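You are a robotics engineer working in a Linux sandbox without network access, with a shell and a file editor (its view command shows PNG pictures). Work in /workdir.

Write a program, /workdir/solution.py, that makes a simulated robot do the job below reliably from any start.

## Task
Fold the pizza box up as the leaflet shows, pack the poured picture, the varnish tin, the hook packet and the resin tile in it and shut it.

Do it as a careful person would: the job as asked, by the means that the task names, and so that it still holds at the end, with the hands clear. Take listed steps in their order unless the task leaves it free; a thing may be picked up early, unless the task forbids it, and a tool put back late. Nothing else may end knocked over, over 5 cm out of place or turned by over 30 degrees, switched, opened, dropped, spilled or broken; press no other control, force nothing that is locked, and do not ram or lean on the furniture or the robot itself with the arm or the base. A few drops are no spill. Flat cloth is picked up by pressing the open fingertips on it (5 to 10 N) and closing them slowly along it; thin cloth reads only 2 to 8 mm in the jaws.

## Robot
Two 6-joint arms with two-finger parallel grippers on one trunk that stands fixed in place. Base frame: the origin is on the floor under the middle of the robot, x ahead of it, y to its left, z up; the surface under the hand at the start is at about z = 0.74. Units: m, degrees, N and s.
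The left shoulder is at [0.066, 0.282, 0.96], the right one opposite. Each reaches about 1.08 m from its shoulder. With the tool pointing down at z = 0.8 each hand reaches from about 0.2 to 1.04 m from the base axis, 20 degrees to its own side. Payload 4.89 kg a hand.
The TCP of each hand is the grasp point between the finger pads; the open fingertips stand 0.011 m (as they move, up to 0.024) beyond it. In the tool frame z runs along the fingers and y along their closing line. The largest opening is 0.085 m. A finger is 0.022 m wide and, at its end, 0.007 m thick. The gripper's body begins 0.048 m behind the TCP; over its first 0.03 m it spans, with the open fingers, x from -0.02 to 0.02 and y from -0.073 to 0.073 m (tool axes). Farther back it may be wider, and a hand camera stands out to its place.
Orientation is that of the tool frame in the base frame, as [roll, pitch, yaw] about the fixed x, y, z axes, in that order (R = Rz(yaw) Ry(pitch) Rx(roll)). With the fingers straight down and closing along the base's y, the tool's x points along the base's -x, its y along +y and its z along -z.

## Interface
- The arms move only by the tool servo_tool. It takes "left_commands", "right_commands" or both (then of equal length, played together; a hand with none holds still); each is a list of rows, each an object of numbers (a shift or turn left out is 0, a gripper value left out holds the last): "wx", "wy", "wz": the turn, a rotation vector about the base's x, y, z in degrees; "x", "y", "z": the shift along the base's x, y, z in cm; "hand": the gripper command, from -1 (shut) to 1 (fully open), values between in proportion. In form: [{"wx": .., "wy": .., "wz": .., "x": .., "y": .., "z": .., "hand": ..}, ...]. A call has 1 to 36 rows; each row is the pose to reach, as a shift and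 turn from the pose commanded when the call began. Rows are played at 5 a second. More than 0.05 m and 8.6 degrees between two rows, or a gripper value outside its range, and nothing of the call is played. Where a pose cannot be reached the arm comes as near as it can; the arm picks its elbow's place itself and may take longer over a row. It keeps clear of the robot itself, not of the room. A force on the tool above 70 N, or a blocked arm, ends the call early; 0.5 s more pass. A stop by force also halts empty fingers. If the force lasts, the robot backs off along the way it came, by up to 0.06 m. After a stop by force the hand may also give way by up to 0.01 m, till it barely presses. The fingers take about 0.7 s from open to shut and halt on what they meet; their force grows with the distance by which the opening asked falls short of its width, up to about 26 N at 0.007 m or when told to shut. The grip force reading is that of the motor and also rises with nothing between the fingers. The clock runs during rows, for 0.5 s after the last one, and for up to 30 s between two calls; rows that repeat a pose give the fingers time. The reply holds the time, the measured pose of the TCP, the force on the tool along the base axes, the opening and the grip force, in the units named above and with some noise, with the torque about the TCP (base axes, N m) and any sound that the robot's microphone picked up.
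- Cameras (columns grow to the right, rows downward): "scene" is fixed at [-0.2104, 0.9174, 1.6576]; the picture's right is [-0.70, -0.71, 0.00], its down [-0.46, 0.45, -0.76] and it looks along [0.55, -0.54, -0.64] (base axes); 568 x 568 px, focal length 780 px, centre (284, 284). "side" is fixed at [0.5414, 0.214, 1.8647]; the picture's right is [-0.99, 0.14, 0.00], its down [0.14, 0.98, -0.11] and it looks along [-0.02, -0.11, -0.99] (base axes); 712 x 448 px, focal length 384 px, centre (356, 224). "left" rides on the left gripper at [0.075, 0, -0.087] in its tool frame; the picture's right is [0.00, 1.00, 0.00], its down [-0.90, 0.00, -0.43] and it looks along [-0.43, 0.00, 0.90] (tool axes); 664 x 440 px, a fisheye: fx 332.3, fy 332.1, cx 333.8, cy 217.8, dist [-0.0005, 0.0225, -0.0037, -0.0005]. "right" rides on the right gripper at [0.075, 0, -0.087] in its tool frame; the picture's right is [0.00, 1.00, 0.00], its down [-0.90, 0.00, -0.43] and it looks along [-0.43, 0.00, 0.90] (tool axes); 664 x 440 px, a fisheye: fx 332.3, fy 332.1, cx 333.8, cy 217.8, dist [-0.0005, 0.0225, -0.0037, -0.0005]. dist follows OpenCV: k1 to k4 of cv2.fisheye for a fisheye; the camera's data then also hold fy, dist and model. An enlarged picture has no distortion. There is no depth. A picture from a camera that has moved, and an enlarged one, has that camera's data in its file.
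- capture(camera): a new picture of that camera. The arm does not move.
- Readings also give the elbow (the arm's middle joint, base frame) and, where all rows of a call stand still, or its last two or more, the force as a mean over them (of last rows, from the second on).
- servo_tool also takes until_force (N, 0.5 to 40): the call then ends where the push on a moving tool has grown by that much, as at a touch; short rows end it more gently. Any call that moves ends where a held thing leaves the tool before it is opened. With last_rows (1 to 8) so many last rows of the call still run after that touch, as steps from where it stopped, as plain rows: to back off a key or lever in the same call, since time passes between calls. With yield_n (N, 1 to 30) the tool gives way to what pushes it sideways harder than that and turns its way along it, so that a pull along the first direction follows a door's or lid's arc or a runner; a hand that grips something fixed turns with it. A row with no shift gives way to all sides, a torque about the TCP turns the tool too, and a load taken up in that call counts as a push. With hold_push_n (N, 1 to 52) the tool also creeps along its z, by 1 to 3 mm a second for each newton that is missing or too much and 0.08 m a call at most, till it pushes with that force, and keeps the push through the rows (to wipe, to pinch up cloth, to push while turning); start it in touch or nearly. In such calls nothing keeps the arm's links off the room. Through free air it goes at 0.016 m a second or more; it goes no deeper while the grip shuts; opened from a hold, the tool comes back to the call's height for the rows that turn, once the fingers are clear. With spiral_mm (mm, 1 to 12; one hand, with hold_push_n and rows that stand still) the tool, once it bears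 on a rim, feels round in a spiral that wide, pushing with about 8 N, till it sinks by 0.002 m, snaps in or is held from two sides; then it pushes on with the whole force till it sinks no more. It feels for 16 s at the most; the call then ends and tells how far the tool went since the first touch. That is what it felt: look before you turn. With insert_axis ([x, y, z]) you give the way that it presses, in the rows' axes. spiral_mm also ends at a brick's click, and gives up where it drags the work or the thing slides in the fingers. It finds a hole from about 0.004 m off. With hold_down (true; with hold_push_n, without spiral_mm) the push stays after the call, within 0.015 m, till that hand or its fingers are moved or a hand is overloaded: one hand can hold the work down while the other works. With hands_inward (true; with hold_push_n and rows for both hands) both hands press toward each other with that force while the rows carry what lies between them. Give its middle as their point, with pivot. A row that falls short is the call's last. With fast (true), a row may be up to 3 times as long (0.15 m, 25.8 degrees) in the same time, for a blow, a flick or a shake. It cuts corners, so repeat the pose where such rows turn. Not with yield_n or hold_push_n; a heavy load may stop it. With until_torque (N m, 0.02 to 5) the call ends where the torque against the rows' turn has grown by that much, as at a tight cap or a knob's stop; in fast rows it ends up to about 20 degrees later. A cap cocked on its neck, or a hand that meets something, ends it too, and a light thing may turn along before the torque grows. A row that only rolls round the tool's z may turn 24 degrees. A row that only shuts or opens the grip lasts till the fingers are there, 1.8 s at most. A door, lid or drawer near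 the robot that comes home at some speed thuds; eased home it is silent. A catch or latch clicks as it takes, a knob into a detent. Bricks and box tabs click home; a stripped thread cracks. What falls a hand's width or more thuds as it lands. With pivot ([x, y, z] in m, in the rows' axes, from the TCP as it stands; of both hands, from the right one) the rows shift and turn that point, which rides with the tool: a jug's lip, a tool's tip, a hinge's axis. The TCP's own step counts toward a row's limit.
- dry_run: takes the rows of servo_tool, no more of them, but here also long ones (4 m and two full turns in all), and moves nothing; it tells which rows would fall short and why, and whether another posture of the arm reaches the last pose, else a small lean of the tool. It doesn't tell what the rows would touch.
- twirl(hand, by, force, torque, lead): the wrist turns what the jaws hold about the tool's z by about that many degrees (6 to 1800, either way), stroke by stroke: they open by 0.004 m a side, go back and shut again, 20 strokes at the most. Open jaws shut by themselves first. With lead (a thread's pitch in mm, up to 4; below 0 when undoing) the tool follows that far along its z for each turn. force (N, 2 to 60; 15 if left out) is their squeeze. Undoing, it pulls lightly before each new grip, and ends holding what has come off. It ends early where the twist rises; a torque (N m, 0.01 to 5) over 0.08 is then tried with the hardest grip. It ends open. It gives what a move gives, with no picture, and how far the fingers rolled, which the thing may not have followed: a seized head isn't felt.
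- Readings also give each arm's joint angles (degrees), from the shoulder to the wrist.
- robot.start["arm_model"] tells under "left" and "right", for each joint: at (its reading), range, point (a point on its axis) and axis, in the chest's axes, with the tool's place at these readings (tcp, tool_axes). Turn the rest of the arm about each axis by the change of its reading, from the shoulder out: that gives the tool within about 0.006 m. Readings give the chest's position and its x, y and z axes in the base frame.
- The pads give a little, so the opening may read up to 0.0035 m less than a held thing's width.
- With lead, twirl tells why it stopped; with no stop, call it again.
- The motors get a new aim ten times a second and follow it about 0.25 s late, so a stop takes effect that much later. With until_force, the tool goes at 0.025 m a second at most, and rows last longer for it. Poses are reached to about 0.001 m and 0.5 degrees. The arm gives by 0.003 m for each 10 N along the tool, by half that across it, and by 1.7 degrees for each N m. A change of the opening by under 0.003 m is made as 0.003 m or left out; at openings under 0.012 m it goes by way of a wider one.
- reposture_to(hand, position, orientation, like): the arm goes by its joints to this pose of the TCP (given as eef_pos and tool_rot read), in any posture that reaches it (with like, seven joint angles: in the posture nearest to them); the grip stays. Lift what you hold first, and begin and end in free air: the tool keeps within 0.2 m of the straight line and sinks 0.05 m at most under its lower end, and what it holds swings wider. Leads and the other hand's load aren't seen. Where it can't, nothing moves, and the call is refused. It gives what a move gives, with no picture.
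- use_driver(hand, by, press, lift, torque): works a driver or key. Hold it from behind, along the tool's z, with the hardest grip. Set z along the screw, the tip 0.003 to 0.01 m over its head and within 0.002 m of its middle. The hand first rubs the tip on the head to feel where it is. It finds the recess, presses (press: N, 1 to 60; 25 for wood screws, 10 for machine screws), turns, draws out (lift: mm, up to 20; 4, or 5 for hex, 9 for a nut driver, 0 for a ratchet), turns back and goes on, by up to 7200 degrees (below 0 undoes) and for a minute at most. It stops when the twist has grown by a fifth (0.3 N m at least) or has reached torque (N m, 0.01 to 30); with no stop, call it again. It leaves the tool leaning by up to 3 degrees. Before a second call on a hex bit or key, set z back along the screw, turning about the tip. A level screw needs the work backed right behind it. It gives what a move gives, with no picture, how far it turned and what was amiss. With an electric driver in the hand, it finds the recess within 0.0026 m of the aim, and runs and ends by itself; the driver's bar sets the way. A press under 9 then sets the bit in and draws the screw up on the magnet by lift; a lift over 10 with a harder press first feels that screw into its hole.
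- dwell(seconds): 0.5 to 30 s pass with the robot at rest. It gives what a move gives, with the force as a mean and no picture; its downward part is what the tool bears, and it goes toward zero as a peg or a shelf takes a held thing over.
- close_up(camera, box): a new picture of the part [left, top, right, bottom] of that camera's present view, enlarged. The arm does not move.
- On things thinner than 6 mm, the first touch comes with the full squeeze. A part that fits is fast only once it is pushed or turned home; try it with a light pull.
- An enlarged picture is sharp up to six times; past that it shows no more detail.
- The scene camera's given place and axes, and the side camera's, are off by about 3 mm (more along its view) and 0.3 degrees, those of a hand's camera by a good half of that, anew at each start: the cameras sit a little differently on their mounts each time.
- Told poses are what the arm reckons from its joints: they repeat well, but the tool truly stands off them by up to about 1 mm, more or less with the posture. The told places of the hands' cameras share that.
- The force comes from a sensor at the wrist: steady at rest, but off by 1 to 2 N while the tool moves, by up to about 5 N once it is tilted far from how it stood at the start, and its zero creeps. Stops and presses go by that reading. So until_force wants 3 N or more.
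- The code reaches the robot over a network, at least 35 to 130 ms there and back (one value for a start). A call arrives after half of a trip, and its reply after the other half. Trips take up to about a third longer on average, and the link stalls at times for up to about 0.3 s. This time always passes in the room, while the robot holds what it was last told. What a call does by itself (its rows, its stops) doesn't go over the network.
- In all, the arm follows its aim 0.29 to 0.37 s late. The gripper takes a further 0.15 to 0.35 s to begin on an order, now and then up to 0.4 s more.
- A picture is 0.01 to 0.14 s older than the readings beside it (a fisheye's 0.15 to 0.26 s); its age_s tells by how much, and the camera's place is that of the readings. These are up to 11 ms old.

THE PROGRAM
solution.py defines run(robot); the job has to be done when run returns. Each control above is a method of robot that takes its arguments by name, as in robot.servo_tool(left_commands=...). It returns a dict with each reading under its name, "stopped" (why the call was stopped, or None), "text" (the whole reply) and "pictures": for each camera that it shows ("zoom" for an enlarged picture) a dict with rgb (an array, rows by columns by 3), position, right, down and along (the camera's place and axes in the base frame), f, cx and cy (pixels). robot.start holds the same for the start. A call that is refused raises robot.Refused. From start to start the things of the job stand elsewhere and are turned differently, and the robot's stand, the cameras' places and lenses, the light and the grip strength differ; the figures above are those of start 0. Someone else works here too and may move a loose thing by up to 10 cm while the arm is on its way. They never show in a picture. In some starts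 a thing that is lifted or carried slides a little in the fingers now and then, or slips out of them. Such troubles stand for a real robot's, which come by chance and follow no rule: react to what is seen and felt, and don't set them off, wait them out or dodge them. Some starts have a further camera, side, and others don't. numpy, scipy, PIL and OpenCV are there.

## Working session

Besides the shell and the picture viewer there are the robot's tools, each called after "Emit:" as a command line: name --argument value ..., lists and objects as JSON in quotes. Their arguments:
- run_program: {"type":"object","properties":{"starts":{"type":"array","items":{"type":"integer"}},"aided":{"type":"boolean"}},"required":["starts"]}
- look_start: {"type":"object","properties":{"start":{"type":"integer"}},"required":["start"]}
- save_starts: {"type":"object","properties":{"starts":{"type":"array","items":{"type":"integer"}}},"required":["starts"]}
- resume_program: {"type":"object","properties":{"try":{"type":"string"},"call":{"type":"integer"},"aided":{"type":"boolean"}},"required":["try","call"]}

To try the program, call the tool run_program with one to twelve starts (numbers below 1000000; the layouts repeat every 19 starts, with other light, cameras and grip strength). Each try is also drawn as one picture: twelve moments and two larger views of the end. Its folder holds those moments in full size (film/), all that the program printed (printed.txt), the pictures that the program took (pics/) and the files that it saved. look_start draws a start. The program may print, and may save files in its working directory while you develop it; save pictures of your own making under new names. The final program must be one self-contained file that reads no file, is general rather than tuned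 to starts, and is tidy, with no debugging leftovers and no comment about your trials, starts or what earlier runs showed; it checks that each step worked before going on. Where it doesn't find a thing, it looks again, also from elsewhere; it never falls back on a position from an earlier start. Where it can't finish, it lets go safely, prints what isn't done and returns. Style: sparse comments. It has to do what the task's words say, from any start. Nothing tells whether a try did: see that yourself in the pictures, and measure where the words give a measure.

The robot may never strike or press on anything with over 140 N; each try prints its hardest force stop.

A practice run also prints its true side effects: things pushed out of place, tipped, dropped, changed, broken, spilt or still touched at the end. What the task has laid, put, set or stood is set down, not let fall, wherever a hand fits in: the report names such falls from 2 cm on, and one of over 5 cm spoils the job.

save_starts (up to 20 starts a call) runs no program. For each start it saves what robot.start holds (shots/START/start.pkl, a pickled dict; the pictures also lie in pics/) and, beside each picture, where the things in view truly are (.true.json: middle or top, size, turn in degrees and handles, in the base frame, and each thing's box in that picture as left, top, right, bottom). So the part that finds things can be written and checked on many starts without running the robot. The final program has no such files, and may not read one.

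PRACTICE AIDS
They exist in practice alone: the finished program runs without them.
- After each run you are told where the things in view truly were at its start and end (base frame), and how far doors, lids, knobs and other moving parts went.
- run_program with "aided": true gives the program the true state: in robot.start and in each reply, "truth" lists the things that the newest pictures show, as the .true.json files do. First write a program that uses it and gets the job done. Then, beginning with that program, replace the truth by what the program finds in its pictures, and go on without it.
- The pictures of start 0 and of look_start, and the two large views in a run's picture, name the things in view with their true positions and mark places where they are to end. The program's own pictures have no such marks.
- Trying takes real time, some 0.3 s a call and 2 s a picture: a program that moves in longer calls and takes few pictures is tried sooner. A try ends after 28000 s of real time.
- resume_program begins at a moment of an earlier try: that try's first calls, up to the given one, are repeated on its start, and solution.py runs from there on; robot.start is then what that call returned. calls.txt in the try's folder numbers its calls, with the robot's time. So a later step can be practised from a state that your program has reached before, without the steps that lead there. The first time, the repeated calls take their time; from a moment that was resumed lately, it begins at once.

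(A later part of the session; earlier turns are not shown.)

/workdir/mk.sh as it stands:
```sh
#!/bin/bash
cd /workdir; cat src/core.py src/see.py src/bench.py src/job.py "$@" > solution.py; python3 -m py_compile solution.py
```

View /workdir/v/leaf.jpg

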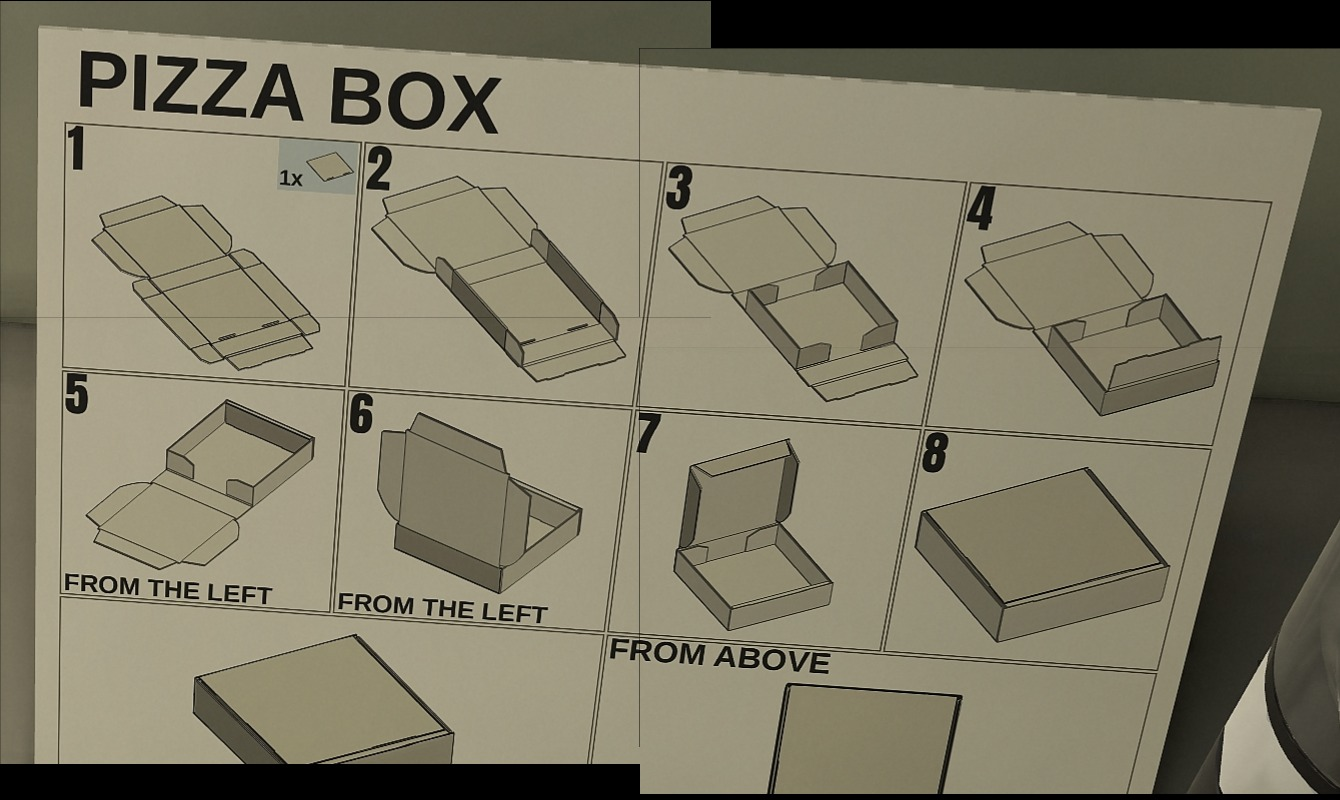

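```bash
cd /workdir && ./mk.sh && cp -r src old/src_064 && cp solution.py old/solution_064.py && awk 'length>130{print FNR": "length}' solution.py; grep -c "truth\|open(" solution.py; rm -rf runs/03[2-6]_*/pics runs/04[3-9]_*/pics runs/05*/pics; df -h /workdir | tail -1
```

```text
0
/dev/vda        252G  4.5G   77G   6% /
```

Emit:
run_program --starts '[77,79,80,82,85,87,88,89,91,100]'

```text
start 77: the program ran to its end; ended at 886 s after 414 calls; force stops 0; side effects: none; picture: runs/064_start77/film.png
truly, at the start (base frame, m): pizza box middle [0.572, 0.042, 0.741], turned -168.0 degrees; poured picture middle [0.689, 0.344, 0.748], turned -72.0 degrees; pizza box inside top [0.573, 0.04, 0.743], turned -168.0 degrees; varnish tin middle [0.551, 0.335, 0.749], turned 110.0 degrees; hook packet middle [0.447, -0.361, 0.749], turned 35.0 degrees; resin tile middle [0.711, -0.352, 0.748], turned -10.0 degrees; pizza box lid flap middle [0.647, -0.297, 0.741], turned to 0.0 degrees (shut 90.0, open 0.0); pizza box lid middle [0.623, -0.189, 0.741], turned to 0.0 degrees (shut 90.0, open 0.0); pizza box right lid wing middle [0.521, -0.215, 0.741], turned to 0.0 degrees (shut 90.0, open 0.0); pizza box left lid wing middle [0.727, -0.169, 0.741], turned to 0.0 degrees (shut 90.0, open 0.0); pizza box back wall middle [0.599, -0.076, 0.741], turned to -0.0 degrees (shut 90.0, open 0.0); pizza box right back ear middle [0.486, -0.1, 0.741], turned to 0.0 degrees (shut 90.0, open 0.0); pizza box inner wall middle [0.535, 0.213, 0.741], turned to 0.0 degrees (shut 90.0, open 0.0); pizza box left back ear middle [0.711, -0.05, 0.741], turned to 0.0 degrees (shut 90.0, open 0.0); pizza box wall top middle [0.541, 0.187, 0.741], turned to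 -0.0 degrees (shut 90.0, open 0.0); pizza box left front ear middle [0.659, 0.186, 0.741], turned to -0.0 degrees (shut 90.0, open 0.0)
truly, at the end (base frame, m): pizza box middle [0.498, 0.112, 0.741], turned -179.0 degrees; poured picture middle [0.499, 0.058, 0.751], turned -89.0 degrees; pizza box inside top [0.498, 0.11, 0.743], turned -179.0 degrees; varnish tin middle [0.446, 0.135, 0.752], turned 95.0 degrees; hook packet middle [0.498, 0.131, 0.752], turned 91.0 degrees; resin tile middle [0.553, 0.136, 0.751], turned -180.0 degrees; pizza box wall top middle [0.496, 0.205, 0.789], turned to 91.9 degrees (shut 90.0, open 0.0); pizza box front wall middle [0.496, 0.209, 0.766], turned to 89.4 degrees (shut 90.0, open 0.0); pizza box lid flap middle [0.496, 0.197, 0.77], turned to 87.1 degrees (shut 90.0, open 0.0); pizza box inner wall middle [0.496, 0.201, 0.766], turned to 87.3 degrees (shut 90.0, open 0.0); pizza box left front ear middle [0.558, 0.206, 0.765], turned to 89.6 degrees (shut 90.0, open 0.0); pizza box right front ear middle [0.434, 0.204, 0.765], turned to 89.6 degrees (shut 90.0, open 0.0); pizza box lid middle [0.498, 0.105, 0.79], turned to 92.5 degrees (shut 90.0, open 0.0); pizza box left lid wing middle [0.583, 0.109, 0.771], turned to 94.6 degrees (shut 90.0, open 0.0); pizza box left side middle [0.589, 0.113, 0.766], turned to 90.4 degrees (shut 90.0, open 0.0); pizza box right lid wing middle [0.412, 0.107, 0.771], turned to 95.6 degrees (shut 90.0, open 0.0)
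truly, parts that move: pizza box lid flap turns from 90 (shut) to 0 (open) degrees: 0 at the start, 0 to 100.9 on the way, 87.1 at the end; pizza box lid turns from 90 (shut) to 0 (open) degrees: 0 at the start, 0 to 92.5 on the way, 92.5 at the end; pizza box right lid wing turns from 90 (shut) to 0 (open) degrees: 0 at the start, 0 to 162.2 on the way, 95.6 at the end; pizza box left lid wing turns from 90 (shut) to 0 (open) degrees: 0 at the start, 0 to 160.5 on the way, 94.6 at the end; pizza box back wall turns from 90 (shut) to 0 (open) degrees: -0 at the start, -0.1 to 90.5 on the way, 87.4 at the end; pizza box right back ear turns from 90 (shut) to 0 (open) degrees: 0 at the start, -78.5 to 145 on the way, 89.4 at the end; pizza box inner wall turns from 90 (shut) to 0 (open) degrees: 0 at the start, 0 to 108.2 on the way, 87.3 at the end; pizza box left back ear turns from 90 (shut) to 0 (open) degrees: 0 at the start, -75.7 to 145.7 on the way, 89.4 at the end
The box is folded, packed and shut.

start 79: the program ran to its end; ended at 901 s after 411 calls; force stops 0; side effects: none; picture: runs/064_start79/film.png
truly, at the start (base frame, m): pizza box middle [0.616, -0.046, 0.741], turned -21.0 degrees; poured picture middle [0.546, 0.368, 0.748], turned -71.0 degrees; pizza box inside top [0.617, -0.044, 0.743], turned -21.0 degrees; varnish tin middle [0.489, 0.202, 0.749], turned -123.0 degrees; hook packet middle [0.47, -0.244, 0.749], turned 24.0 degrees; resin tile middle [0.861, -0.473, 0.748], turned 10.0 degrees; pizza box left lid wing middle [0.601, 0.215, 0.741], turned to 0.0 degrees (shut 90.0, open 0.0); pizza box inner wall middle [0.554, -0.21, 0.741], turned to 0.0 degrees (shut 90.0, open 0.0); pizza box left back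 ear middle [0.55, 0.107, 0.741], turned to 0.0 degrees (shut 90.0, open 0.0); pizza box wall top middle [0.564, -0.185, 0.741], turned to -0.0 degrees (shut 90.0, open 0.0); pizza box front wall middle [0.573, -0.159, 0.741], turned to -0.0 degrees (shut 90.0, open 0.0); pizza box right front ear middle [0.681, -0.201, 0.741], turned to -0.0 degrees (shut 90.0, open 0.0); pizza box lid middle [0.699, 0.175, 0.741], turned to 0.0 degrees (shut 90.0, open 0.0); pizza box back wall middle [0.659, 0.067, 0.741], turned to -0.0 degrees (shut 90.0, open 0.0); pizza box left front ear middle [0.465, -0.12, 0.741], turned to -0.0 degrees (shut 90.0, open 0.0); pizza box left side middle [0.508, -0.005, 0.741], turned to 0.0 degrees (shut 90.0, open 0.0)
truly, at the end (base frame, m): pizza box middle [0.546, -0.063, 0.741], turned 1.0 degrees; poured picture middle [0.545, -0.008, 0.751], turned -89.0 degrees; pizza box inside top [0.546, -0.062, 0.743], turned 1.0 degrees; varnish tin middle [0.494, -0.089, 0.752], turned -123.0 degrees; hook packet middle [0.548, -0.08, 0.752], turned 91.0 degrees; resin tile middle [0.603, -0.086, 0.751], turned -89.0 degrees; pizza box wall top middle [0.547, -0.157, 0.789], turned to 92.3 degrees (shut 90.0, open 0.0); pizza box front wall middle [0.547, -0.16, 0.766], turned to 89.4 degrees (shut 90.0, open 0.0); pizza box inner wall middle [0.547, -0.153, 0.766], turned to 86.8 degrees (shut 90.0, open 0.0); pizza box lid flap middle [0.547, -0.149, 0.769], turned to 86.8 degrees (shut 90.0, open 0.0); pizza box left front ear middle [0.485, -0.158, 0.766], turned to 89.6 degrees (shut 90.0, open 0.0); pizza box right front ear middle [0.609, -0.156, 0.765], turned to 89.6 degrees (shut 90.0, open 0.0); pizza box lid middle [0.546, -0.056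, 0.789], turned to 92.8 degrees (shut 90.0, open 0.0); pizza box left lid wing middle [0.461, -0.06, 0.77], turned to 95.9 degrees (shut 90.0, open 0.0); pizza box right lid wing middle [0.631, -0.058, 0.77], turned to 95.2 degrees (shut 90.0, open 0.0); pizza box left side middle [0.454, -0.064, 0.766], turned to 90.0 degrees (shut 90.0, open 0.0)
truly, parts that move: pizza box left lid wing turns from 90 (shut) to 0 (open) degrees: 0 at the start, 0 to 162.7 on the way, 95.9 at the end; pizza box inner wall turns from 90 (shut) to 0 (open) degrees: 0 at the start, 0 to 100 on the way, 86.8 at the end; pizza box left back ear turns from 90 (shut) to 0 (open) degrees: 0 at the start, -77.6 to 145.7 on the way, 89.4 at the end; pizza box wall top turns from 90 (shut) to 0 (open) degrees: -0 at the start, -0.2 to 98.1 on the way, 92.3 at the end; pizza box front wall turns from 90 (shut) to 0 (open) degrees: -0 at the start, -0 to 90.6 on the way, 89.4 at the end; pizza box right front ear turns from 90 (shut) to 0 (open) degrees: -0 at the start, -74.8 to 146.7 on the way, 89.6 at the end; pizza box lid turns from 90 (shut) to 0 (open) degrees: 0 at the start, -0.1 to 92.8 on the way, 92.8 at the end; pizza box back wall turns from 90 (shut) to 0 (open) degrees: -0 at the start, -0.1 to 90.5 on the way, 87.4 at the end
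The box is folded, packed and shut.

start 80: the program ran to its end; ended at 799 s after 365 calls; force stops 0; side effects: none; picture: runs/064_start80/film.png
truly, at the start (base frame, m): pizza box middle [0.666, -0.006, 0.741], turned 17.0 degrees; poured picture middle [0.814, 0.379, 0.748], turned 52.0 degrees; pizza box inside top [0.665, -0.004, 0.743], turned 17.0 degrees; varnish tin middle [0.633, 0.422, 0.749], turned 141.0 degrees; hook packet middle [0.836, -0.385, 0.749], turned -179.0 degrees; resin tile middle [0.529, -0.441, 0.748], turned -131.0 degrees; pizza box left lid wing middle [0.493, 0.191, 0.741], turned to 0.0 degrees (shut 90.0, open 0.0); pizza box lid middle [0.595, 0.219, 0.741], turned to 0.0 degrees (shut 90.0, open 0.0); pizza box left back ear middle [0.519, 0.074, 0.741], turned to 0.0 degrees (shut 90.0, open 0.0); pizza box back wall middle [0.629, 0.109, 0.741], turned to -0.0 degrees (shut 90.0, open 0.0); pizza box left front ear middle [0.592, -0.157, 0.741], turned to -0.0 degrees (shut 90.0, open 0.0); pizza box lid flap middle [0.561, 0.325, 0.741], turned to 0.0 degrees (shut 90.0, open 0.0); pizza box right lid wing middle [0.695, 0.254, 0.741], turned to 0.0 degrees (shut 90.0, open 0.0); pizza box wall top middle [0.71, -0.147, 0.741], turned to -0.0 degrees (shut 90.0, open 0.0); pizza box front wall middle [0.702, -0.121, 0.741], turned to -0.0 degrees (shut 90.0, open 0.0); pizza box inner wall middle [0.718, -0.173, 0.741], turned to 0.0 degrees (shut 90.0, open 0.0)
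truly, at the end (base frame, m): pizza box middle [0.548, -0.061, 0.741], turned 1.0 degrees; poured picture middle [0.547, -0.006, 0.751], turned 91.0 degrees; pizza box inside top [0.548, -0.059, 0.743], turned 1.0 degrees; varnish tin middle [0.496, -0.088, 0.752], turned 127.0 degrees; hook packet middle [0.55, -0.079, 0.752], turned -89.0 degrees; resin tile middle [0.602, -0.083, 0.751], turned -89.0 degrees; pizza box wall top middle [0.549, -0.154, 0.79], turned to 90.1 degrees (shut 90.0, open 0.0); pizza box front wall middle [0.549, -0.158, 0.766], turned to 89.4 degrees (shut 90.0, open 0.0); pizza box inner wall middle [0.549, -0.15, 0.766], turned to 89.1 degrees (shut 90.0, open 0.0); pizza box lid flap middle [0.549, -0.146, 0.769], turned to 86.9 degrees (shut 90.0, open 0.0); pizza box left front ear middle [0.487, -0.155, 0.765], turned to 89.6 degrees (shut 90.0, open 0.0); pizza box right front ear middle [0.611, -0.153, 0.766], turned to 89.6 degrees (shut 90.0, open 0.0); pizza box lid middle [0.547, -0.054, 0.789], turned to 92.7 degrees (shut 90.0, open 0.0); pizza box left lid wing middle [0.463, -0.058, 0.771], turned to 97.6 degrees (shut 90.0, open 0.0); pizza box right lid wing middle [0.632, -0.055, 0.771], turned to 96.0 degrees (shut 90.0, open 0.0); pizza box left side middle [0.456, -0.062, 0.766], turned to 90.1 degrees (shut 90.0, open 0.0)
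truly, parts that move: pizza box left lid wing turns from 90 (shut) to 0 (open) degrees: 0 at the start, 0 to 165.6 on the way, 97.6 at the end; pizza box lid turns from 90 (shut) to 0 (open) degrees: 0 at the start, -0.2 to 92.7 on the way, 92.7 at the end; pizza box left back ear turns from 90 (shut) to 0 (open) degrees: 0 at the start, -77.5 to 146.2 on the way, 89.4 at the end; pizza box back wall turns from 90 (shut) to 0 (open) degrees: -0 at the start, -0.1 to 90.5 on the way, 87.4 at the end; pizza box left front ear turns from 90 (shut) to 0 (open) degrees: -0 at the start, -77.5 to 145.1 on the way, 89.6 at the end; pizza box lid flap turns from 90 (shut) to 0 (open) degrees: 0 at the start, 0 to 100 on the way, 86.9 at the end; pizza box right lid wing turns from 90 (shut) to 0 (open) degrees: 0 at the start, 0 to 162.7 on the way, 96 at the end; pizza box wall top turns from 90 (shut) to 0 (open) degrees: -0 at the start, -0 to 98.2 on the way, 90.1 at the end
The box is folded, packed and shut.

start 82: the program ran to its end; ended at 852 s after 384 calls; force stops 0; side effects: none; picture: runs/064_start82/film.png
truly, at the start (base frame, m): pizza box middle [0.709, -0.025, 0.741], turned 160.0 degrees; poured picture middle [0.681, 0.353, 0.748], turned 142.0 degrees; pizza box inside top [0.708, -0.026, 0.743], turned 160.0 degrees; varnish tin middle [0.563, 0.154, 0.749], turned 24.0 degrees; hook packet middle [0.607, -0.462, 0.749], turned 178.0 degrees; resin tile middle [0.737, -0.397, 0.748], turned -114.0 degrees; pizza box right front ear middle [0.641, 0.129, 0.741], turned to -0.0 degrees (shut 90.0, open 0.0); pizza box lid flap middle [0.592, -0.352, 0.741], turned to 0.0 degrees (shut 90.0, open 0.0); pizza box right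 side middle [0.6, 0.014, 0.741], turned to 0.0 degrees (shut 90.0, open 0.0); pizza box wall top middle [0.759, 0.115, 0.741], turned to -0.0 degrees (shut 90.0, open 0.0); pizza box inner wall middle [0.768, 0.14, 0.741], turned to 0.0 degrees (shut 90.0, open 0.0); pizza box front wall middle [0.75, 0.089, 0.741], turned to -0.0 degrees (shut 90.0, open 0.0); pizza box lid middle [0.629, -0.247, 0.741], turned to 0.0 degrees (shut 90.0, open 0.0); pizza box right lid wing middle [0.529, -0.215, 0.741], turned to 0.0 degrees (shut 90.0, open 0.0); pizza box left lid wing middle [0.728, -0.286, 0.741], turned to 0.0 degrees (shut 90.0, open 0.0); pizza box right back ear middle [0.56, -0.099, 0.741], turned to 0.0 degrees (shut 90.0, open 0.0)
truly, at the end (base frame, m): pizza box middle [0.596, -0.002, 0.741], turned 180.0 degrees; poured picture middle [0.598, -0.056, 0.751], turned 90.0 degrees; pizza box inside top [0.596, -0.004, 0.743], turned 180.0 degrees; varnish tin middle [0.544, 0.021, 0.752], turned 23.0 degrees; hook packet middle [0.599, 0.017, 0.752], turned -90.0 degrees; resin tile middle [0.648, 0.021, 0.751], turned -180.0 degrees; pizza box wall top middle [0.596, 0.091, 0.789], turned to 93.3 degrees (shut 90.0, open 0.0); pizza box back wall middle [0.596, -0.1, 0.766], turned to 87.4 degrees (shut 90.0, open 0.0); pizza box front wall middle [0.596, 0.095, 0.766], turned to 89.4 degrees (shut 90.0, open 0.0); pizza box left back ear middle [0.66, -0.096, 0.765], turned to 89.4 degrees (shut 90.0, open 0.0); pizza box right back ear middle [0.531, -0.096, 0.765], turned to 89.4 degrees (shut 90.0, open 0.0); pizza box inner wall middle [0.596, 0.088, 0.765], turned to 85.8 degrees (shut 90.0, open 0.0); pizza box lid flap middle [0.596, 0.083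, 0.769], turned to 86.8 degrees (shut 90.0, open 0.0); pizza box left front ear middle [0.658, 0.091, 0.766], turned to 89.6 degrees (shut 90.0, open 0.0); pizza box right front ear middle [0.534, 0.091, 0.766], turned to 89.6 degrees (shut 90.0, open 0.0); pizza box lid middle [0.596, -0.009, 0.789], turned to 92.8 degrees (shut 90.0, open 0.0)
truly, parts that move: pizza box right front ear turns from 90 (shut) to 0 (open) degrees: -0 at the start, -77.4 to 145.5 on the way, 89.6 at the end; pizza box lid flap turns from 90 (shut) to 0 (open) degrees: 0 at the start, 0 to 97.9 on the way, 86.8 at the end; pizza box right side turns from 90 (shut) to 0 (open) degrees: 0 at the start, 0 to 160.4 on the way, 90 at the end; pizza box wall top turns from 90 (shut) to 0 (open) degrees: -0 at the start, -0 to 98 on the way, 93.3 at the end; pizza box inner wall turns from 90 (shut) to 0 (open) degrees: 0 at the start, 0 to 109.3 on the way, 85.8 at the end; pizza box front wall turns from 90 (shut) to 0 (open) degrees: -0 at the start, -0.3 to 90.6 on the way, 89.4 at the end; pizza box lid turns from 90 (shut) to 0 (open) degrees: 0 at the start, 0 to 92.8 on the way, 92.8 at the end; pizza box right lid wing turns from 90 (shut) to 0 (open) degrees: 0 at the start, 0 to 163.2 on the way, 96.2 at the end
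The box is folded, packed and shut.

start 85: the program ran to its end; ended at 858 s after 407 calls; force stops 0; side effects: none; picture: runs/064_start85/film.png
truly, at the start (base frame, m): pizza box middle [0.565, -0.01, 0.741], turned 176.0 degrees; poured picture middle [0.769, 0.338, 0.748], turned 117.0 degrees; pizza box inside top [0.565, -0.012, 0.743], turned 176.0 degrees; varnish tin middle [0.494, 0.254, 0.749], turned 10.0 degrees; hook packet middle [0.838, -0.315, 0.749], turned 7.0 degrees; resin tile middle [0.507, -0.444, 0.748], turned -145.0 degrees; pizza box left lid wing middle [0.655, -0.256, 0.741], turned to 0.0 degrees (shut 90.0, open 0.0); pizza box lid middle [0.55, -0.246, 0.741], turned to 0.0 degrees (shut 90.0, open 0.0); pizza box lid flap middle [0.543, -0.357, 0.741], turned to 0.0 degrees (shut 90.0, open 0.0); pizza box left back ear middle [0.673, -0.138, 0.741], turned to 0.0 degrees (shut 90.0, open 0.0); pizza box back wall middle [0.558, -0.131, 0.741], turned to -0.0 degrees (shut 90.0, open 0.0); pizza box right lid wing middle [0.444, -0.242, 0.741], turned to 0.0 degrees (shut 90.0, open 0.0); pizza box inner wall middle [0.577, 0.164, 0.741], turned to 0.0 degrees (shut 90.0, open 0.0); pizza box wall top middle [0.575, 0.138, 0.741], turned to -0.0 degrees (shut 90.0, open 0.0); pizza box right back ear middle [0.442, -0.123, 0.741], turned to 0.0 degrees (shut 90.0, open 0.0); pizza box front wall middle [0.573, 0.11, 0.741], turned to -0.0 degrees (shut 90.0, open 0.0)
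truly, at the end (base frame, m): pizza box middle [0.546, 0.067, 0.741], turned 179.0 degrees; poured picture middle [0.545, 0.014, 0.751], turned 89.0 degrees; pizza box inside top [0.546, 0.065, 0.743], turned 179.0 degrees; varnish tin middle [0.494, 0.092, 0.752], turned -11.0 degrees; hook packet middle [0.547, 0.086, 0.752], turned -90.0 degrees; resin tile middle [0.602, 0.09, 0.751], turned -1.0 degrees; pizza box wall top middle [0.547, 0.161, 0.789], turned to 90.9 degrees (shut 90.0, open 0.0); pizza box front wall middle [0.547, 0.164, 0.766], turned to 89.4 degrees (shut 90.0, open 0.0); pizza box inner wall middle [0.547, 0.157, 0.766], turned to 88.2 degrees (shut 90.0, open 0.0); pizza box lid flap middle [0.547, 0.152, 0.77], turned to 87.0 degrees (shut 90.0, open 0.0); pizza box right front ear middle [0.485, 0.161, 0.765], turned to 89.6 degrees (shut 90.0, open 0.0); pizza box left front ear middle [0.609, 0.16, 0.766], turned to 89.6 degrees (shut 90.0, open 0.0); pizza box lid middle [0.546, 0.06, 0.789], turned to 92.6 degrees (shut 90.0, open 0.0); pizza box right lid wing middle [0.461, 0.064, 0.771], turned to 96.4 degrees (shut 90.0, open 0.0); pizza box left lid wing middle [0.631, 0.062, 0.771], turned to 97.1 degrees (shut 90.0, open 0.0); pizza box right side middle [0.454, 0.068, 0.766], turned to 90.1 degrees (shut 90.0, open 0.0)
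truly, parts that move: pizza box left lid wing turns from 90 (shut) to 0 (open) degrees: 0 at the start, 0 to 163.9 on the way, 97.1 at the end; pizza box lid turns from 90 (shut) to 0 (open) degrees: 0 at the start, 0 to 92.6 on the way, 92.6 at the end; pizza box lid flap turns from 90 (shut) to 0 (open) degrees: 0 at the start, 0 to 110.7 on the way, 87 at the end; pizza box left back ear turns from 90 (shut) to 0 (open) degrees: 0 at the start, -75.6 to 145 on the way, 89.4 at the end; pizza box back wall turns from 90 (shut) to 0 (open) degrees: -0 at the start, -0.1 to 90.6 on the way, 87.4 at the end; pizza box right lid wing turns from 90 (shut) to 0 (open) degrees: 0 at the start, 0 to 162.7 on the way, 96.4 at the end; pizza box inner wall turns from 90 (shut) to 0 (open) degrees: 0 at the start, 0 to 99.3 on the way, 88.2 at the end; pizza box wall top turns from 90 (shut) to 0 (open) degrees: -0 at the start, -0.1 to 98.2 on the way, 90.9 at the end
The box is folded, packed and shut.

start 87: the program ran to its end; ended at 867 s after 383 calls; force stops 0; side effects: none; picture: runs/064_start87/film.png
truly, at the start (base frame, m): pizza box middle [0.677, 0.055, 0.741], turned -160.0 degrees; poured picture middle [0.707, 0.425, 0.748], turned -95.0 degrees; pizza box inside top [0.678, 0.053, 0.743], turned -160.0 degrees; varnish tin middle [0.464, 0.164, 0.749], turned 124.0 degrees; hook packet middle [0.574, -0.323, 0.749], turned -3.0 degrees; resin tile middle [0.559, -0.437, 0.748], turned -169.0 degrees; pizza box inner wall middle [0.618, 0.22, 0.741], turned to 0.0 degrees (shut 90.0, open 0.0); pizza box wall top middle [0.627, 0.194, 0.741], turned to 0.0 degrees (shut 90.0, open 0.0); pizza box front wall middle [0.636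, 0.168, 0.741], turned to -0.0 degrees (shut 90.0, open 0.0); pizza box right front ear middle [0.527, 0.131, 0.741], turned to 0.0 degrees (shut 90.0, open 0.0); pizza box right lid wing middle [0.658, -0.206, 0.741], turned to 0.0 degrees (shut 90.0, open 0.0); pizza box right back ear middle [0.609, -0.097, 0.741], turned to 0.0 degrees (shut 90.0, open 0.0); pizza box left front ear middle [0.744, 0.209, 0.741], turned to -0.0 degrees (shut 90.0, open 0.0); pizza box right side middle [0.568, 0.016, 0.741], turned to 0.0 degrees (shut 90.0, open 0.0); pizza box lid middle [0.757, -0.168, 0.741], turned to 0.0 degrees (shut 90.0, open 0.0); pizza box back wall middle [0.718, -0.059, 0.741], turned to -0.0 degrees (shut 90.0, open 0.0)
truly, at the end (base frame, m): pizza box middle [0.548, 0.062, 0.741], turned 179.0 degrees; poured picture middle [0.548, 0.009, 0.751], turned -91.0 degrees; pizza box inside top [0.548, 0.06, 0.743], turned 179.0 degrees; varnish tin middle [0.496, 0.088, 0.752], turned 122.0 degrees; hook packet middle [0.549, 0.082, 0.752], turned 89.0 degrees; resin tile middle [0.603, 0.086, 0.751], turned 179.0 degrees; pizza box wall top middle [0.549, 0.156, 0.79], turned to 87.6 degrees (shut 90.0, open 0.0); pizza box front wall middle [0.549, 0.159, 0.766], turned to 89.4 degrees (shut 90.0, open 0.0); pizza box inner wall middle [0.549, 0.152, 0.766], turned to 91.5 degrees (shut 90.0, open 0.0); pizza box lid flap middle [0.549, 0.147, 0.769], turned to 86.7 degrees (shut 90.0, open 0.0); pizza box right front ear middle [0.487, 0.156, 0.765], turned to 89.6 degrees (shut 90.0, open 0.0); pizza box left front ear middle [0.612, 0.154, 0.766], turned to 89.6 degrees (shut 90.0, open 0.0); pizza box lid middle [0.548, 0.055, 0.789], turned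 to 92.9 degrees (shut 90.0, open 0.0); pizza box right lid wing middle [0.463, 0.059, 0.77], turned to 96.6 degrees (shut 90.0, open 0.0); pizza box right side middle [0.456, 0.064, 0.766], turned to 90.0 degrees (shut 90.0, open 0.0); pizza box left lid wing middle [0.633, 0.057, 0.77], turned to 96.0 degrees (shut 90.0, open 0.0)
truly, parts that move: pizza box inner wall turns from 90 (shut) to 0 (open) degrees: 0 at the start, 0 to 109 on the way, 91.5 at the end; pizza box wall top turns from 90 (shut) to 0 (open) degrees: 0 at the start, -0.1 to 98.1 on the way, 87.6 at the end; pizza box front wall turns from 90 (shut) to 0 (open) degrees: -0 at the start, -0.4 to 90.6 on the way, 89.4 at the end; pizza box right front ear turns from 90 (shut) to 0 (open) degrees: 0 at the start, -78 to 144.2 on the way, 89.6 at the end; pizza box right lid wing turns from 90 (shut) to 0 (open) degrees: 0 at the start, 0 to 163 on the way, 96.6 at the end; pizza box right back ear turns from 90 (shut) to 0 (open) degrees: 0 at the start, -78 to 147 on the way, 89.4 at the end; pizza box left front ear turns from 90 (shut) to 0 (open) degrees: -0 at the start, -75.7 to 145.1 on the way, 89.6 at the end; pizza box right side turns from 90 (shut) to 0 (open) degrees: 0 at the start, 0 to 160.6 on the way, 90 at the end
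The box is folded, packed and shut.

start 88: the program ran to its end; ended at 876 s after 386 calls; force stops 0; side effects: none; picture: runs/064_start88/film.png
truly, at the start (base frame, m): pizza box middle [0.636, 0.017, 0.741], turned 149.0 degrees; poured picture middle [0.694, 0.407, 0.748], turned -167.0 degrees; pizza box inside top [0.636, 0.016, 0.743], turned 149.0 degrees; varnish tin middle [0.56, 0.235, 0.749], turned 115.0 degrees; hook packet middle [0.898, -0.411, 0.749], turned -38.0 degrees; resin tile middle [0.887, -0.314, 0.748], turned 135.0 degrees; pizza box left lid wing middle [0.603, -0.242, 0.741], turned to 0.0 degrees (shut 90.0, open 0.0); pizza box left back ear middle [0.673, -0.145, 0.741], turned to 0.0 degrees (shut 90.0, open 0.0); pizza box lid middle [0.514, -0.185, 0.741], turned to 0.0 degrees (shut 90.0, open 0.0); pizza box back wall middle [0.574, -0.086, 0.741], turned to -0.0 degrees (shut 90.0, open 0.0); pizza box right front ear middle [0.601, 0.182, 0.741], turned to -0.0 degrees (shut 90.0, open 0.0); pizza box left side middle [0.735, -0.042, 0.741], turned to 0.0 degrees (shut 90.0, open 0.0); pizza box right side middle [0.537, 0.077, 0.741], turned to 0.0 degrees (shut 90.0, open 0.0); pizza box lid flap middle [0.457, -0.28, 0.741], turned to 0.0 degrees (shut 90.0, open 0.0); pizza box front wall middle [0.699, 0.121, 0.741], turned to -0.0 degrees (shut 90.0, open 0.0); pizza box wall top middle [0.713, 0.144, 0.741], turned to -0.0 degrees (shut 90.0, open 0.0)
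truly, at the end (base frame, m): pizza box middle [0.599, 0.022, 0.741], turned -177.0 degrees; poured picture middle [0.602, -0.033, 0.751], turned -87.0 degrees; pizza box inside top [0.599, 0.021, 0.743], turned -177.0 degrees; varnish tin middle [0.546, 0.043, 0.752], turned 119.0 degrees; hook packet middle [0.599, 0.04, 0.752], turned -87.0 degrees; pizza box wall top middle [0.593, 0.116, 0.789], turned to 92.6 degrees (shut 90.0, open 0.0); pizza box front wall middle [0.593, 0.119, 0.766], turned to 89.4 degrees (shut 90.0, open 0.0); pizza box left front ear middle [0.655, 0.119, 0.765], turned to 89.6 degrees (shut 90.0, open 0.0); pizza box inner wall middle [0.593, 0.112, 0.766], turned to 86.6 degrees (shut 90.0, open 0.0); pizza box lid flap middle [0.594, 0.108, 0.77], turned to 87.0 degrees (shut 90.0, open 0.0); pizza box right front ear middle [0.531, 0.112, 0.766], turned to 89.6 degrees (shut 90.0, open 0.0); pizza box back wall middle [0.605, -0.075, 0.766], turned to 87.4 degrees (shut 90.0, open 0.0); pizza box right back ear middle [0.54, -0.075, 0.765], turned to 89.4 degrees (shut 90.0, open 0.0); pizza box left back ear middle [0.669, -0.067, 0.765], turned to 89.4 degrees (shut 90.0, open 0.0); pizza box lid middle [0.599, 0.015, 0.79], turned to 92.5 degrees (shut 90.0, open 0.0); pizza box left lid wing middle [0.685, 0.024, 0.771], turned to 94.1 degrees (shut 90.0, open 0.0)
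truly, parts that move: pizza box left lid wing turns from 90 (shut) to 0 (open) degrees: 0 at the start, 0 to 159.8 on the way, 94.1 at the end; pizza box left back ear turns from 90 (shut) to 0 (open) degrees: 0 at the start, -73.7 to 144.7 on the way, 89.4 at the end; pizza box lid turns from 90 (shut) to 0 (open) degrees: 0 at the start, 0 to 92.5 on the way, 92.5 at the end; pizza box back wall turns from 90 (shut) to 0 (open) degrees: -0 at the start, -0.3 to 90.5 on the way, 87.4 at the end; pizza box right front ear turns from 90 (shut) to 0 (open) degrees: -0 at the start, -78 to 146.2 on the way, 89.6 at the end; pizza box left side turns from 90 (shut) to 0 (open) degrees: 0 at the start, 0 to 159.3 on the way, 90.1 at the end; pizza box right side turns from 90 (shut) to 0 (open) degrees: 0 at the start, 0 to 160.6 on the way, 90 at the end; pizza box lid flap turns from 90 (shut) to 0 (open) degrees: 0 at the start, 0 to 97.9 on the way, 87 at the end
The box is folded, packed and shut.

start 89: the program ran to its end; ended at 904 s after 402 calls; force stops 0; side effects: none; picture: runs/064_start89/film.png
truly, at the start (base frame, m): pizza box middle [0.809, 0.136, 0.741], turned 178.0 degrees; poured picture middle [0.971, 0.375, 0.748], turned -167.0 degrees; pizza box inside top [0.808, 0.135, 0.743], turned 178.0 degrees; varnish tin middle [0.608, 0.026, 0.749], turned 155.0 degrees; hook packet middle [0.601, -0.324, 0.749], turned -146.0 degrees; resin tile middle [0.833, -0.429, 0.748], turned -16.0 degrees; pizza box right front ear middle [0.698, 0.263, 0.741], turned to -0.0 degrees (shut 90.0, open 0.0); pizza box right lid wing middle [0.694, -0.099, 0.741], turned to 0.0 degrees (shut 90.0, open 0.0); pizza box lid flap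 middle [0.796, -0.211, 0.741], turned to 0.0 degrees (shut 90.0, open 0.0); pizza box right side middle [0.693, 0.14, 0.741], turned to 0.0 degrees (shut 90.0, open 0.0); pizza box lid middle [0.8, -0.1, 0.741], turned to 0.0 degrees (shut 90.0, open 0.0); pizza box wall top middle [0.814, 0.284, 0.741], turned to -0.0 degrees (shut 90.0, open 0.0); pizza box front wall middle [0.813, 0.257, 0.741], turned to -0.0 degrees (shut 90.0, open 0.0); pizza box inner wall middle [0.815, 0.311, 0.741], turned to 0.0 degrees (shut 90.0, open 0.0); pizza box right back ear middle [0.689, 0.02, 0.741], turned to 0.0 degrees (shut 90.0, open 0.0); pizza box left lid wing middle [0.906, -0.107, 0.741], turned to 0.0 degrees (shut 90.0, open 0.0)
truly, at the end (base frame, m): pizza box middle [0.648, 0.103, 0.741], turned -180.0 degrees; poured picture middle [0.648, 0.049, 0.751], turned -90.0 degrees; pizza box inside top [0.648, 0.101, 0.743], turned -180.0 degrees; varnish tin middle [0.596, 0.125, 0.752], turned 170.0 degrees; hook packet middle [0.649, 0.122, 0.752], turned -90.0 degrees; resin tile middle [0.701, 0.126, 0.751], turned -90.0 degrees; pizza box wall top middle [0.647, 0.196, 0.789], turned to 94.8 degrees (shut 90.0, open 0.0); pizza box front wall middle [0.647, 0.199, 0.766], turned to 89.4 degrees (shut 90.0, open 0.0); pizza box lid flap middle [0.647, 0.188, 0.77], turned to 87.0 degrees (shut 90.0, open 0.0); pizza box inner wall middle [0.647, 0.192, 0.765], turned to 84.3 degrees (shut 90.0, open 0.0); pizza box left front ear middle [0.709, 0.196, 0.765], turned to 89.6 degrees (shut 90.0, open 0.0); pizza box right front ear middle [0.585, 0.196, 0.766], turned to 89.6 degrees (shut 90.0, open 0.0); pizza box lid middle [0.648, 0.095, 0.79], turned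 to 92.5 degrees (shut 90.0, open 0.0); pizza box left lid wing middle [0.733, 0.099, 0.771], turned to 94.8 degrees (shut 90.0, open 0.0); pizza box left side middle [0.739, 0.103, 0.766], turned to 90.1 degrees (shut 90.0, open 0.0); pizza box right lid wing middle [0.563, 0.098, 0.771], turned to 95.9 degrees (shut 90.0, open 0.0)
truly, parts that move: pizza box right front ear turns from 90 (shut) to 0 (open) degrees: -0 at the start, -77.8 to 147.1 on the way, 89.6 at the end; pizza box right lid wing turns from 90 (shut) to 0 (open) degrees: 0 at the start, 0 to 162.7 on the way, 95.9 at the end; pizza box lid flap turns from 90 (shut) to 0 (open) degrees: 0 at the start, 0 to 99.2 on the way, 87 at the end; pizza box right side turns from 90 (shut) to 0 (open) degrees: 0 at the start, 0 to 160.6 on the way, 90 at the end; pizza box lid turns from 90 (shut) to 0 (open) degrees: 0 at the start, 0 to 92.5 on the way, 92.5 at the end; pizza box wall top turns from 90 (shut) to 0 (open) degrees: -0 at the start, -0.1 to 98.1 on the way, 94.8 at the end; pizza box front wall turns from 90 (shut) to 0 (open) degrees: -0 at the start, -0.4 to 90.6 on the way, 89.4 at the end; pizza box inner wall turns from 90 (shut) to 0 (open) degrees: 0 at the start, 0 to 99.6 on the way, 84.3 at the end
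The box is folded, packed and shut.

start 91: the program ran to its end; ended at 807 s after 367 calls; force stops 0; side effects: none; picture: runs/064_start91/film.png
truly, at the start (base frame, m): pizza box middle [0.589, 0.156, 0.741], turned 154.0 degrees; poured picture middle [0.781, 0.41, 0.748], turned 39.0 degrees; pizza box inside top [0.588, 0.154, 0.743], turned 154.0 degrees; varnish tin middle [0.528, 0.501, 0.749], turned 38.0 degrees; hook packet middle [0.665, -0.277, 0.749], turned -90.0 degrees; resin tile middle [0.857, -0.244, 0.748], turned -6.0 degrees; pizza box left lid wing middle [0.579, -0.106, 0.741], turned to 0.0 degrees (shut 90.0, open 0.0); pizza box right front ear middle [0.539, 0.316, 0.741], turned to -0.0 degrees (shut 90.0, open 0.0); pizza box left back ear middle [0.64, -0.003, 0.741], turned to 0.0 degrees (shut 90.0, open 0.0); pizza box lid middle [0.485, -0.057, 0.741], turned to 0.0 degrees (shut 90.0, open 0.0); pizza box wall top middle [0.654, 0.289, 0.741], turned to -0.0 degrees (shut 90.0, open 0.0); pizza box front wall middle [0.642, 0.264, 0.741], turned to -0.0 degrees (shut 90.0, open 0.0); pizza box inner wall middle [0.666, 0.313, 0.741], turned to 0.0 degrees (shut 90.0, open 0.0); pizza box lid flap middle [0.437, -0.156, 0.741], turned to 0.0 degrees (shut 90.0, open 0.0); pizza box right side middle [0.485, 0.207, 0.741], turned to 0.0 degrees (shut 90.0, open 0.0); pizza box back wall middle [0.536, 0.047, 0.741], turned to -0.0 degrees (shut 90.0, open 0.0)
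truly, at the end (base frame, m): pizza box middle [0.498, 0.131, 0.741], turned -180.0 degrees; poured picture middle [0.498, 0.078, 0.751], turned 89.0 degrees; pizza box inside top [0.498, 0.129, 0.743], turned -180.0 degrees; varnish tin middle [0.446, 0.154, 0.752], turned 9.0 degrees; hook packet middle [0.5, 0.15, 0.752], turned -90.0 degrees; resin tile middle [0.55, 0.154, 0.751], turned -90.0 degrees; pizza box wall top middle [0.498, 0.224, 0.79], turned to 87.8 degrees (shut 90.0, open 0.0); pizza box front wall middle [0.498, 0.228, 0.766], turned to 89.4 degrees (shut 90.0, open 0.0); pizza box lid flap middle [0.498, 0.216, 0.77], turned to 87.0 degrees (shut 90.0, open 0.0); pizza box inner wall middle [0.498, 0.221, 0.766], turned to 91.3 degrees (shut 90.0, open 0.0); pizza box left front ear middle [0.56, 0.224, 0.766], turned to 89.6 degrees (shut 90.0, open 0.0); pizza box right front ear middle [0.436, 0.224, 0.765], turned to 89.6 degrees (shut 90.0, open 0.0); pizza box lid middle [0.498, 0.124, 0.789], turned to 92.6 degrees (shut 90.0, open 0.0); pizza box left lid wing middle [0.583, 0.127, 0.771], turned to 97.0 degrees (shut 90.0, open 0.0); pizza box right lid wing middle [0.413, 0.127, 0.771], turned to 95.2 degrees (shut 90.0, open 0.0); pizza box left side middle [0.589, 0.131, 0.766], turned to 90.0 degrees (shut 90.0, open 0.0)
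truly, parts that move: pizza box left lid wing turns from 90 (shut) to 0 (open) degrees: 0 at the start, 0 to 164.5 on the way, 97 at the end; pizza box right front ear turns from 90 (shut) to 0 (open) degrees: -0 at the start, -78.1 to 147.5 on the way, 89.6 at the end; pizza box left back ear turns from 90 (shut) to 0 (open) degrees: 0 at the start, -76.2 to 144.6 on the way, 89.4 at the end; pizza box lid turns from 90 (shut) to 0 (open) degrees: 0 at the start, 0 to 92.6 on the way, 92.6 at the end; pizza box wall top turns from 90 (shut) to 0 (open) degrees: -0 at the start, -0 to 98.3 on the way, 87.8 at the end; pizza box front wall turns from 90 (shut) to 0 (open) degrees: -0 at the start, -0.6 to 90.6 on the way, 89.4 at the end; pizza box inner wall turns from 90 (shut) to 0 (open) degrees: 0 at the start, 0 to 108.2 on the way, 91.3 at the end; pizza box lid flap turns from 90 (shut) to 0 (open) degrees: 0 at the start, 0 to 101.9 on the way, 87 at the end
The box is folded, packed and shut.

start 100: the program ran to its end; ended at 806 s after 368 calls; force stops 0; side effects: none; picture: runs/064_start100/film.png
truly, at the start (base frame, m): pizza box middle [0.577, 0.109, 0.741], turned 174.0 degrees; poured picture middle [0.69, 0.365, 0.748], turned 101.0 degrees; pizza box inside top [0.577, 0.108, 0.743], turned 174.0 degrees; varnish tin middle [0.593, 0.456, 0.749], turned -92.0 degrees; hook packet middle [0.553, -0.47, 0.749], turned -22.0 degrees; resin tile middle [0.595, -0.384, 0.748], turned -131.0 degrees; pizza box wall top middle [0.592, 0.257, 0.741], turned to -0.0 degrees (shut 90.0, open 0.0); pizza box front wall middle [0.589, 0.229, 0.741], turned to -0.0 degrees (shut 90.0, open 0.0); pizza box inner wall middle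 [0.594, 0.284, 0.741], turned to 0.0 degrees (shut 90.0, open 0.0); pizza box right front ear middle [0.474, 0.242, 0.741], turned to -0.0 degrees (shut 90.0, open 0.0); pizza box lid flap middle [0.543, -0.236, 0.741], turned to 0.0 degrees (shut 90.0, open 0.0); pizza box right side middle [0.462, 0.121, 0.741], turned to 0.0 degrees (shut 90.0, open 0.0); pizza box left front ear middle [0.704, 0.22, 0.741], turned to -0.0 degrees (shut 90.0, open 0.0); pizza box lid middle [0.554, -0.126, 0.741], turned to 0.0 degrees (shut 90.0, open 0.0); pizza box left lid wing middle [0.659, -0.139, 0.741], turned to 0.0 degrees (shut 90.0, open 0.0); pizza box left side middle [0.692, 0.098, 0.741], turned to 0.0 degrees (shut 90.0, open 0.0)
truly, at the end (base frame, m): pizza box middle [0.498, 0.119, 0.741], turned -180.0 degrees; poured picture middle [0.5, 0.065, 0.751], turned 90.0 degrees; pizza box inside top [0.498, 0.117, 0.743], turned -180.0 degrees; varnish tin middle [0.445, 0.142, 0.752], turned -107.0 degrees; hook packet middle [0.498, 0.139, 0.752], turned -90.0 degrees; resin tile middle [0.553, 0.143, 0.751], turned -90.0 degrees; pizza box wall top middle [0.498, 0.213, 0.789], turned to 94.1 degrees (shut 90.0, open 0.0); pizza box front wall middle [0.498, 0.216, 0.766], turned to 89.4 degrees (shut 90.0, open 0.0); pizza box lid flap middle [0.498, 0.204, 0.769], turned to 86.9 degrees (shut 90.0, open 0.0); pizza box inner wall middle [0.498, 0.209, 0.765], turned to 85.1 degrees (shut 90.0, open 0.0); pizza box left front ear middle [0.56, 0.213, 0.766], turned to 89.6 degrees (shut 90.0, open 0.0); pizza box right front ear middle [0.435, 0.212, 0.766], turned to 89.6 degrees (shut 90.0, open 0.0); pizza box lid middle [0.498, 0.112, 0.789], turned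 to 92.7 degrees (shut 90.0, open 0.0); pizza box left lid wing middle [0.583, 0.115, 0.771], turned to 95.6 degrees (shut 90.0, open 0.0); pizza box left side middle [0.589, 0.119, 0.766], turned to 90.0 degrees (shut 90.0, open 0.0); pizza box right lid wing middle [0.413, 0.115, 0.771], turned to 97.2 degrees (shut 90.0, open 0.0)
truly, parts that move: pizza box wall top turns from 90 (shut) to 0 (open) degrees: -0 at the start, -0 to 98.1 on the way, 94.1 at the end; pizza box front wall turns from 90 (shut) to 0 (open) degrees: -0 at the start, -0.5 to 90.6 on the way, 89.4 at the end; pizza box inner wall turns from 90 (shut) to 0 (open) degrees: 0 at the start, 0 to 106 on the way, 85.1 at the end; pizza box right front ear turns from 90 (shut) to 0 (open) degrees: -0 at the start, -78.4 to 147.9 on the way, 89.6 at the end; pizza box lid flap turns from 90 (shut) to 0 (open) degrees: 0 at the start, 0 to 99 on the way, 86.9 at the end; pizza box right side turns from 90 (shut) to 0 (open) degrees: 0 at the start, 0 to 160.8 on the way, 90 at the end; pizza box left front ear turns from 90 (shut) to 0 (open) degrees: -0 at the start, -75.4 to 145.2 on the way, 89.6 at the end; pizza box lid turns from 90 (shut) to 0 (open) degrees: 0 at the start, 0 to 92.7 on the way, 92.7 at the end
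The box is folded, packed and shut.
```

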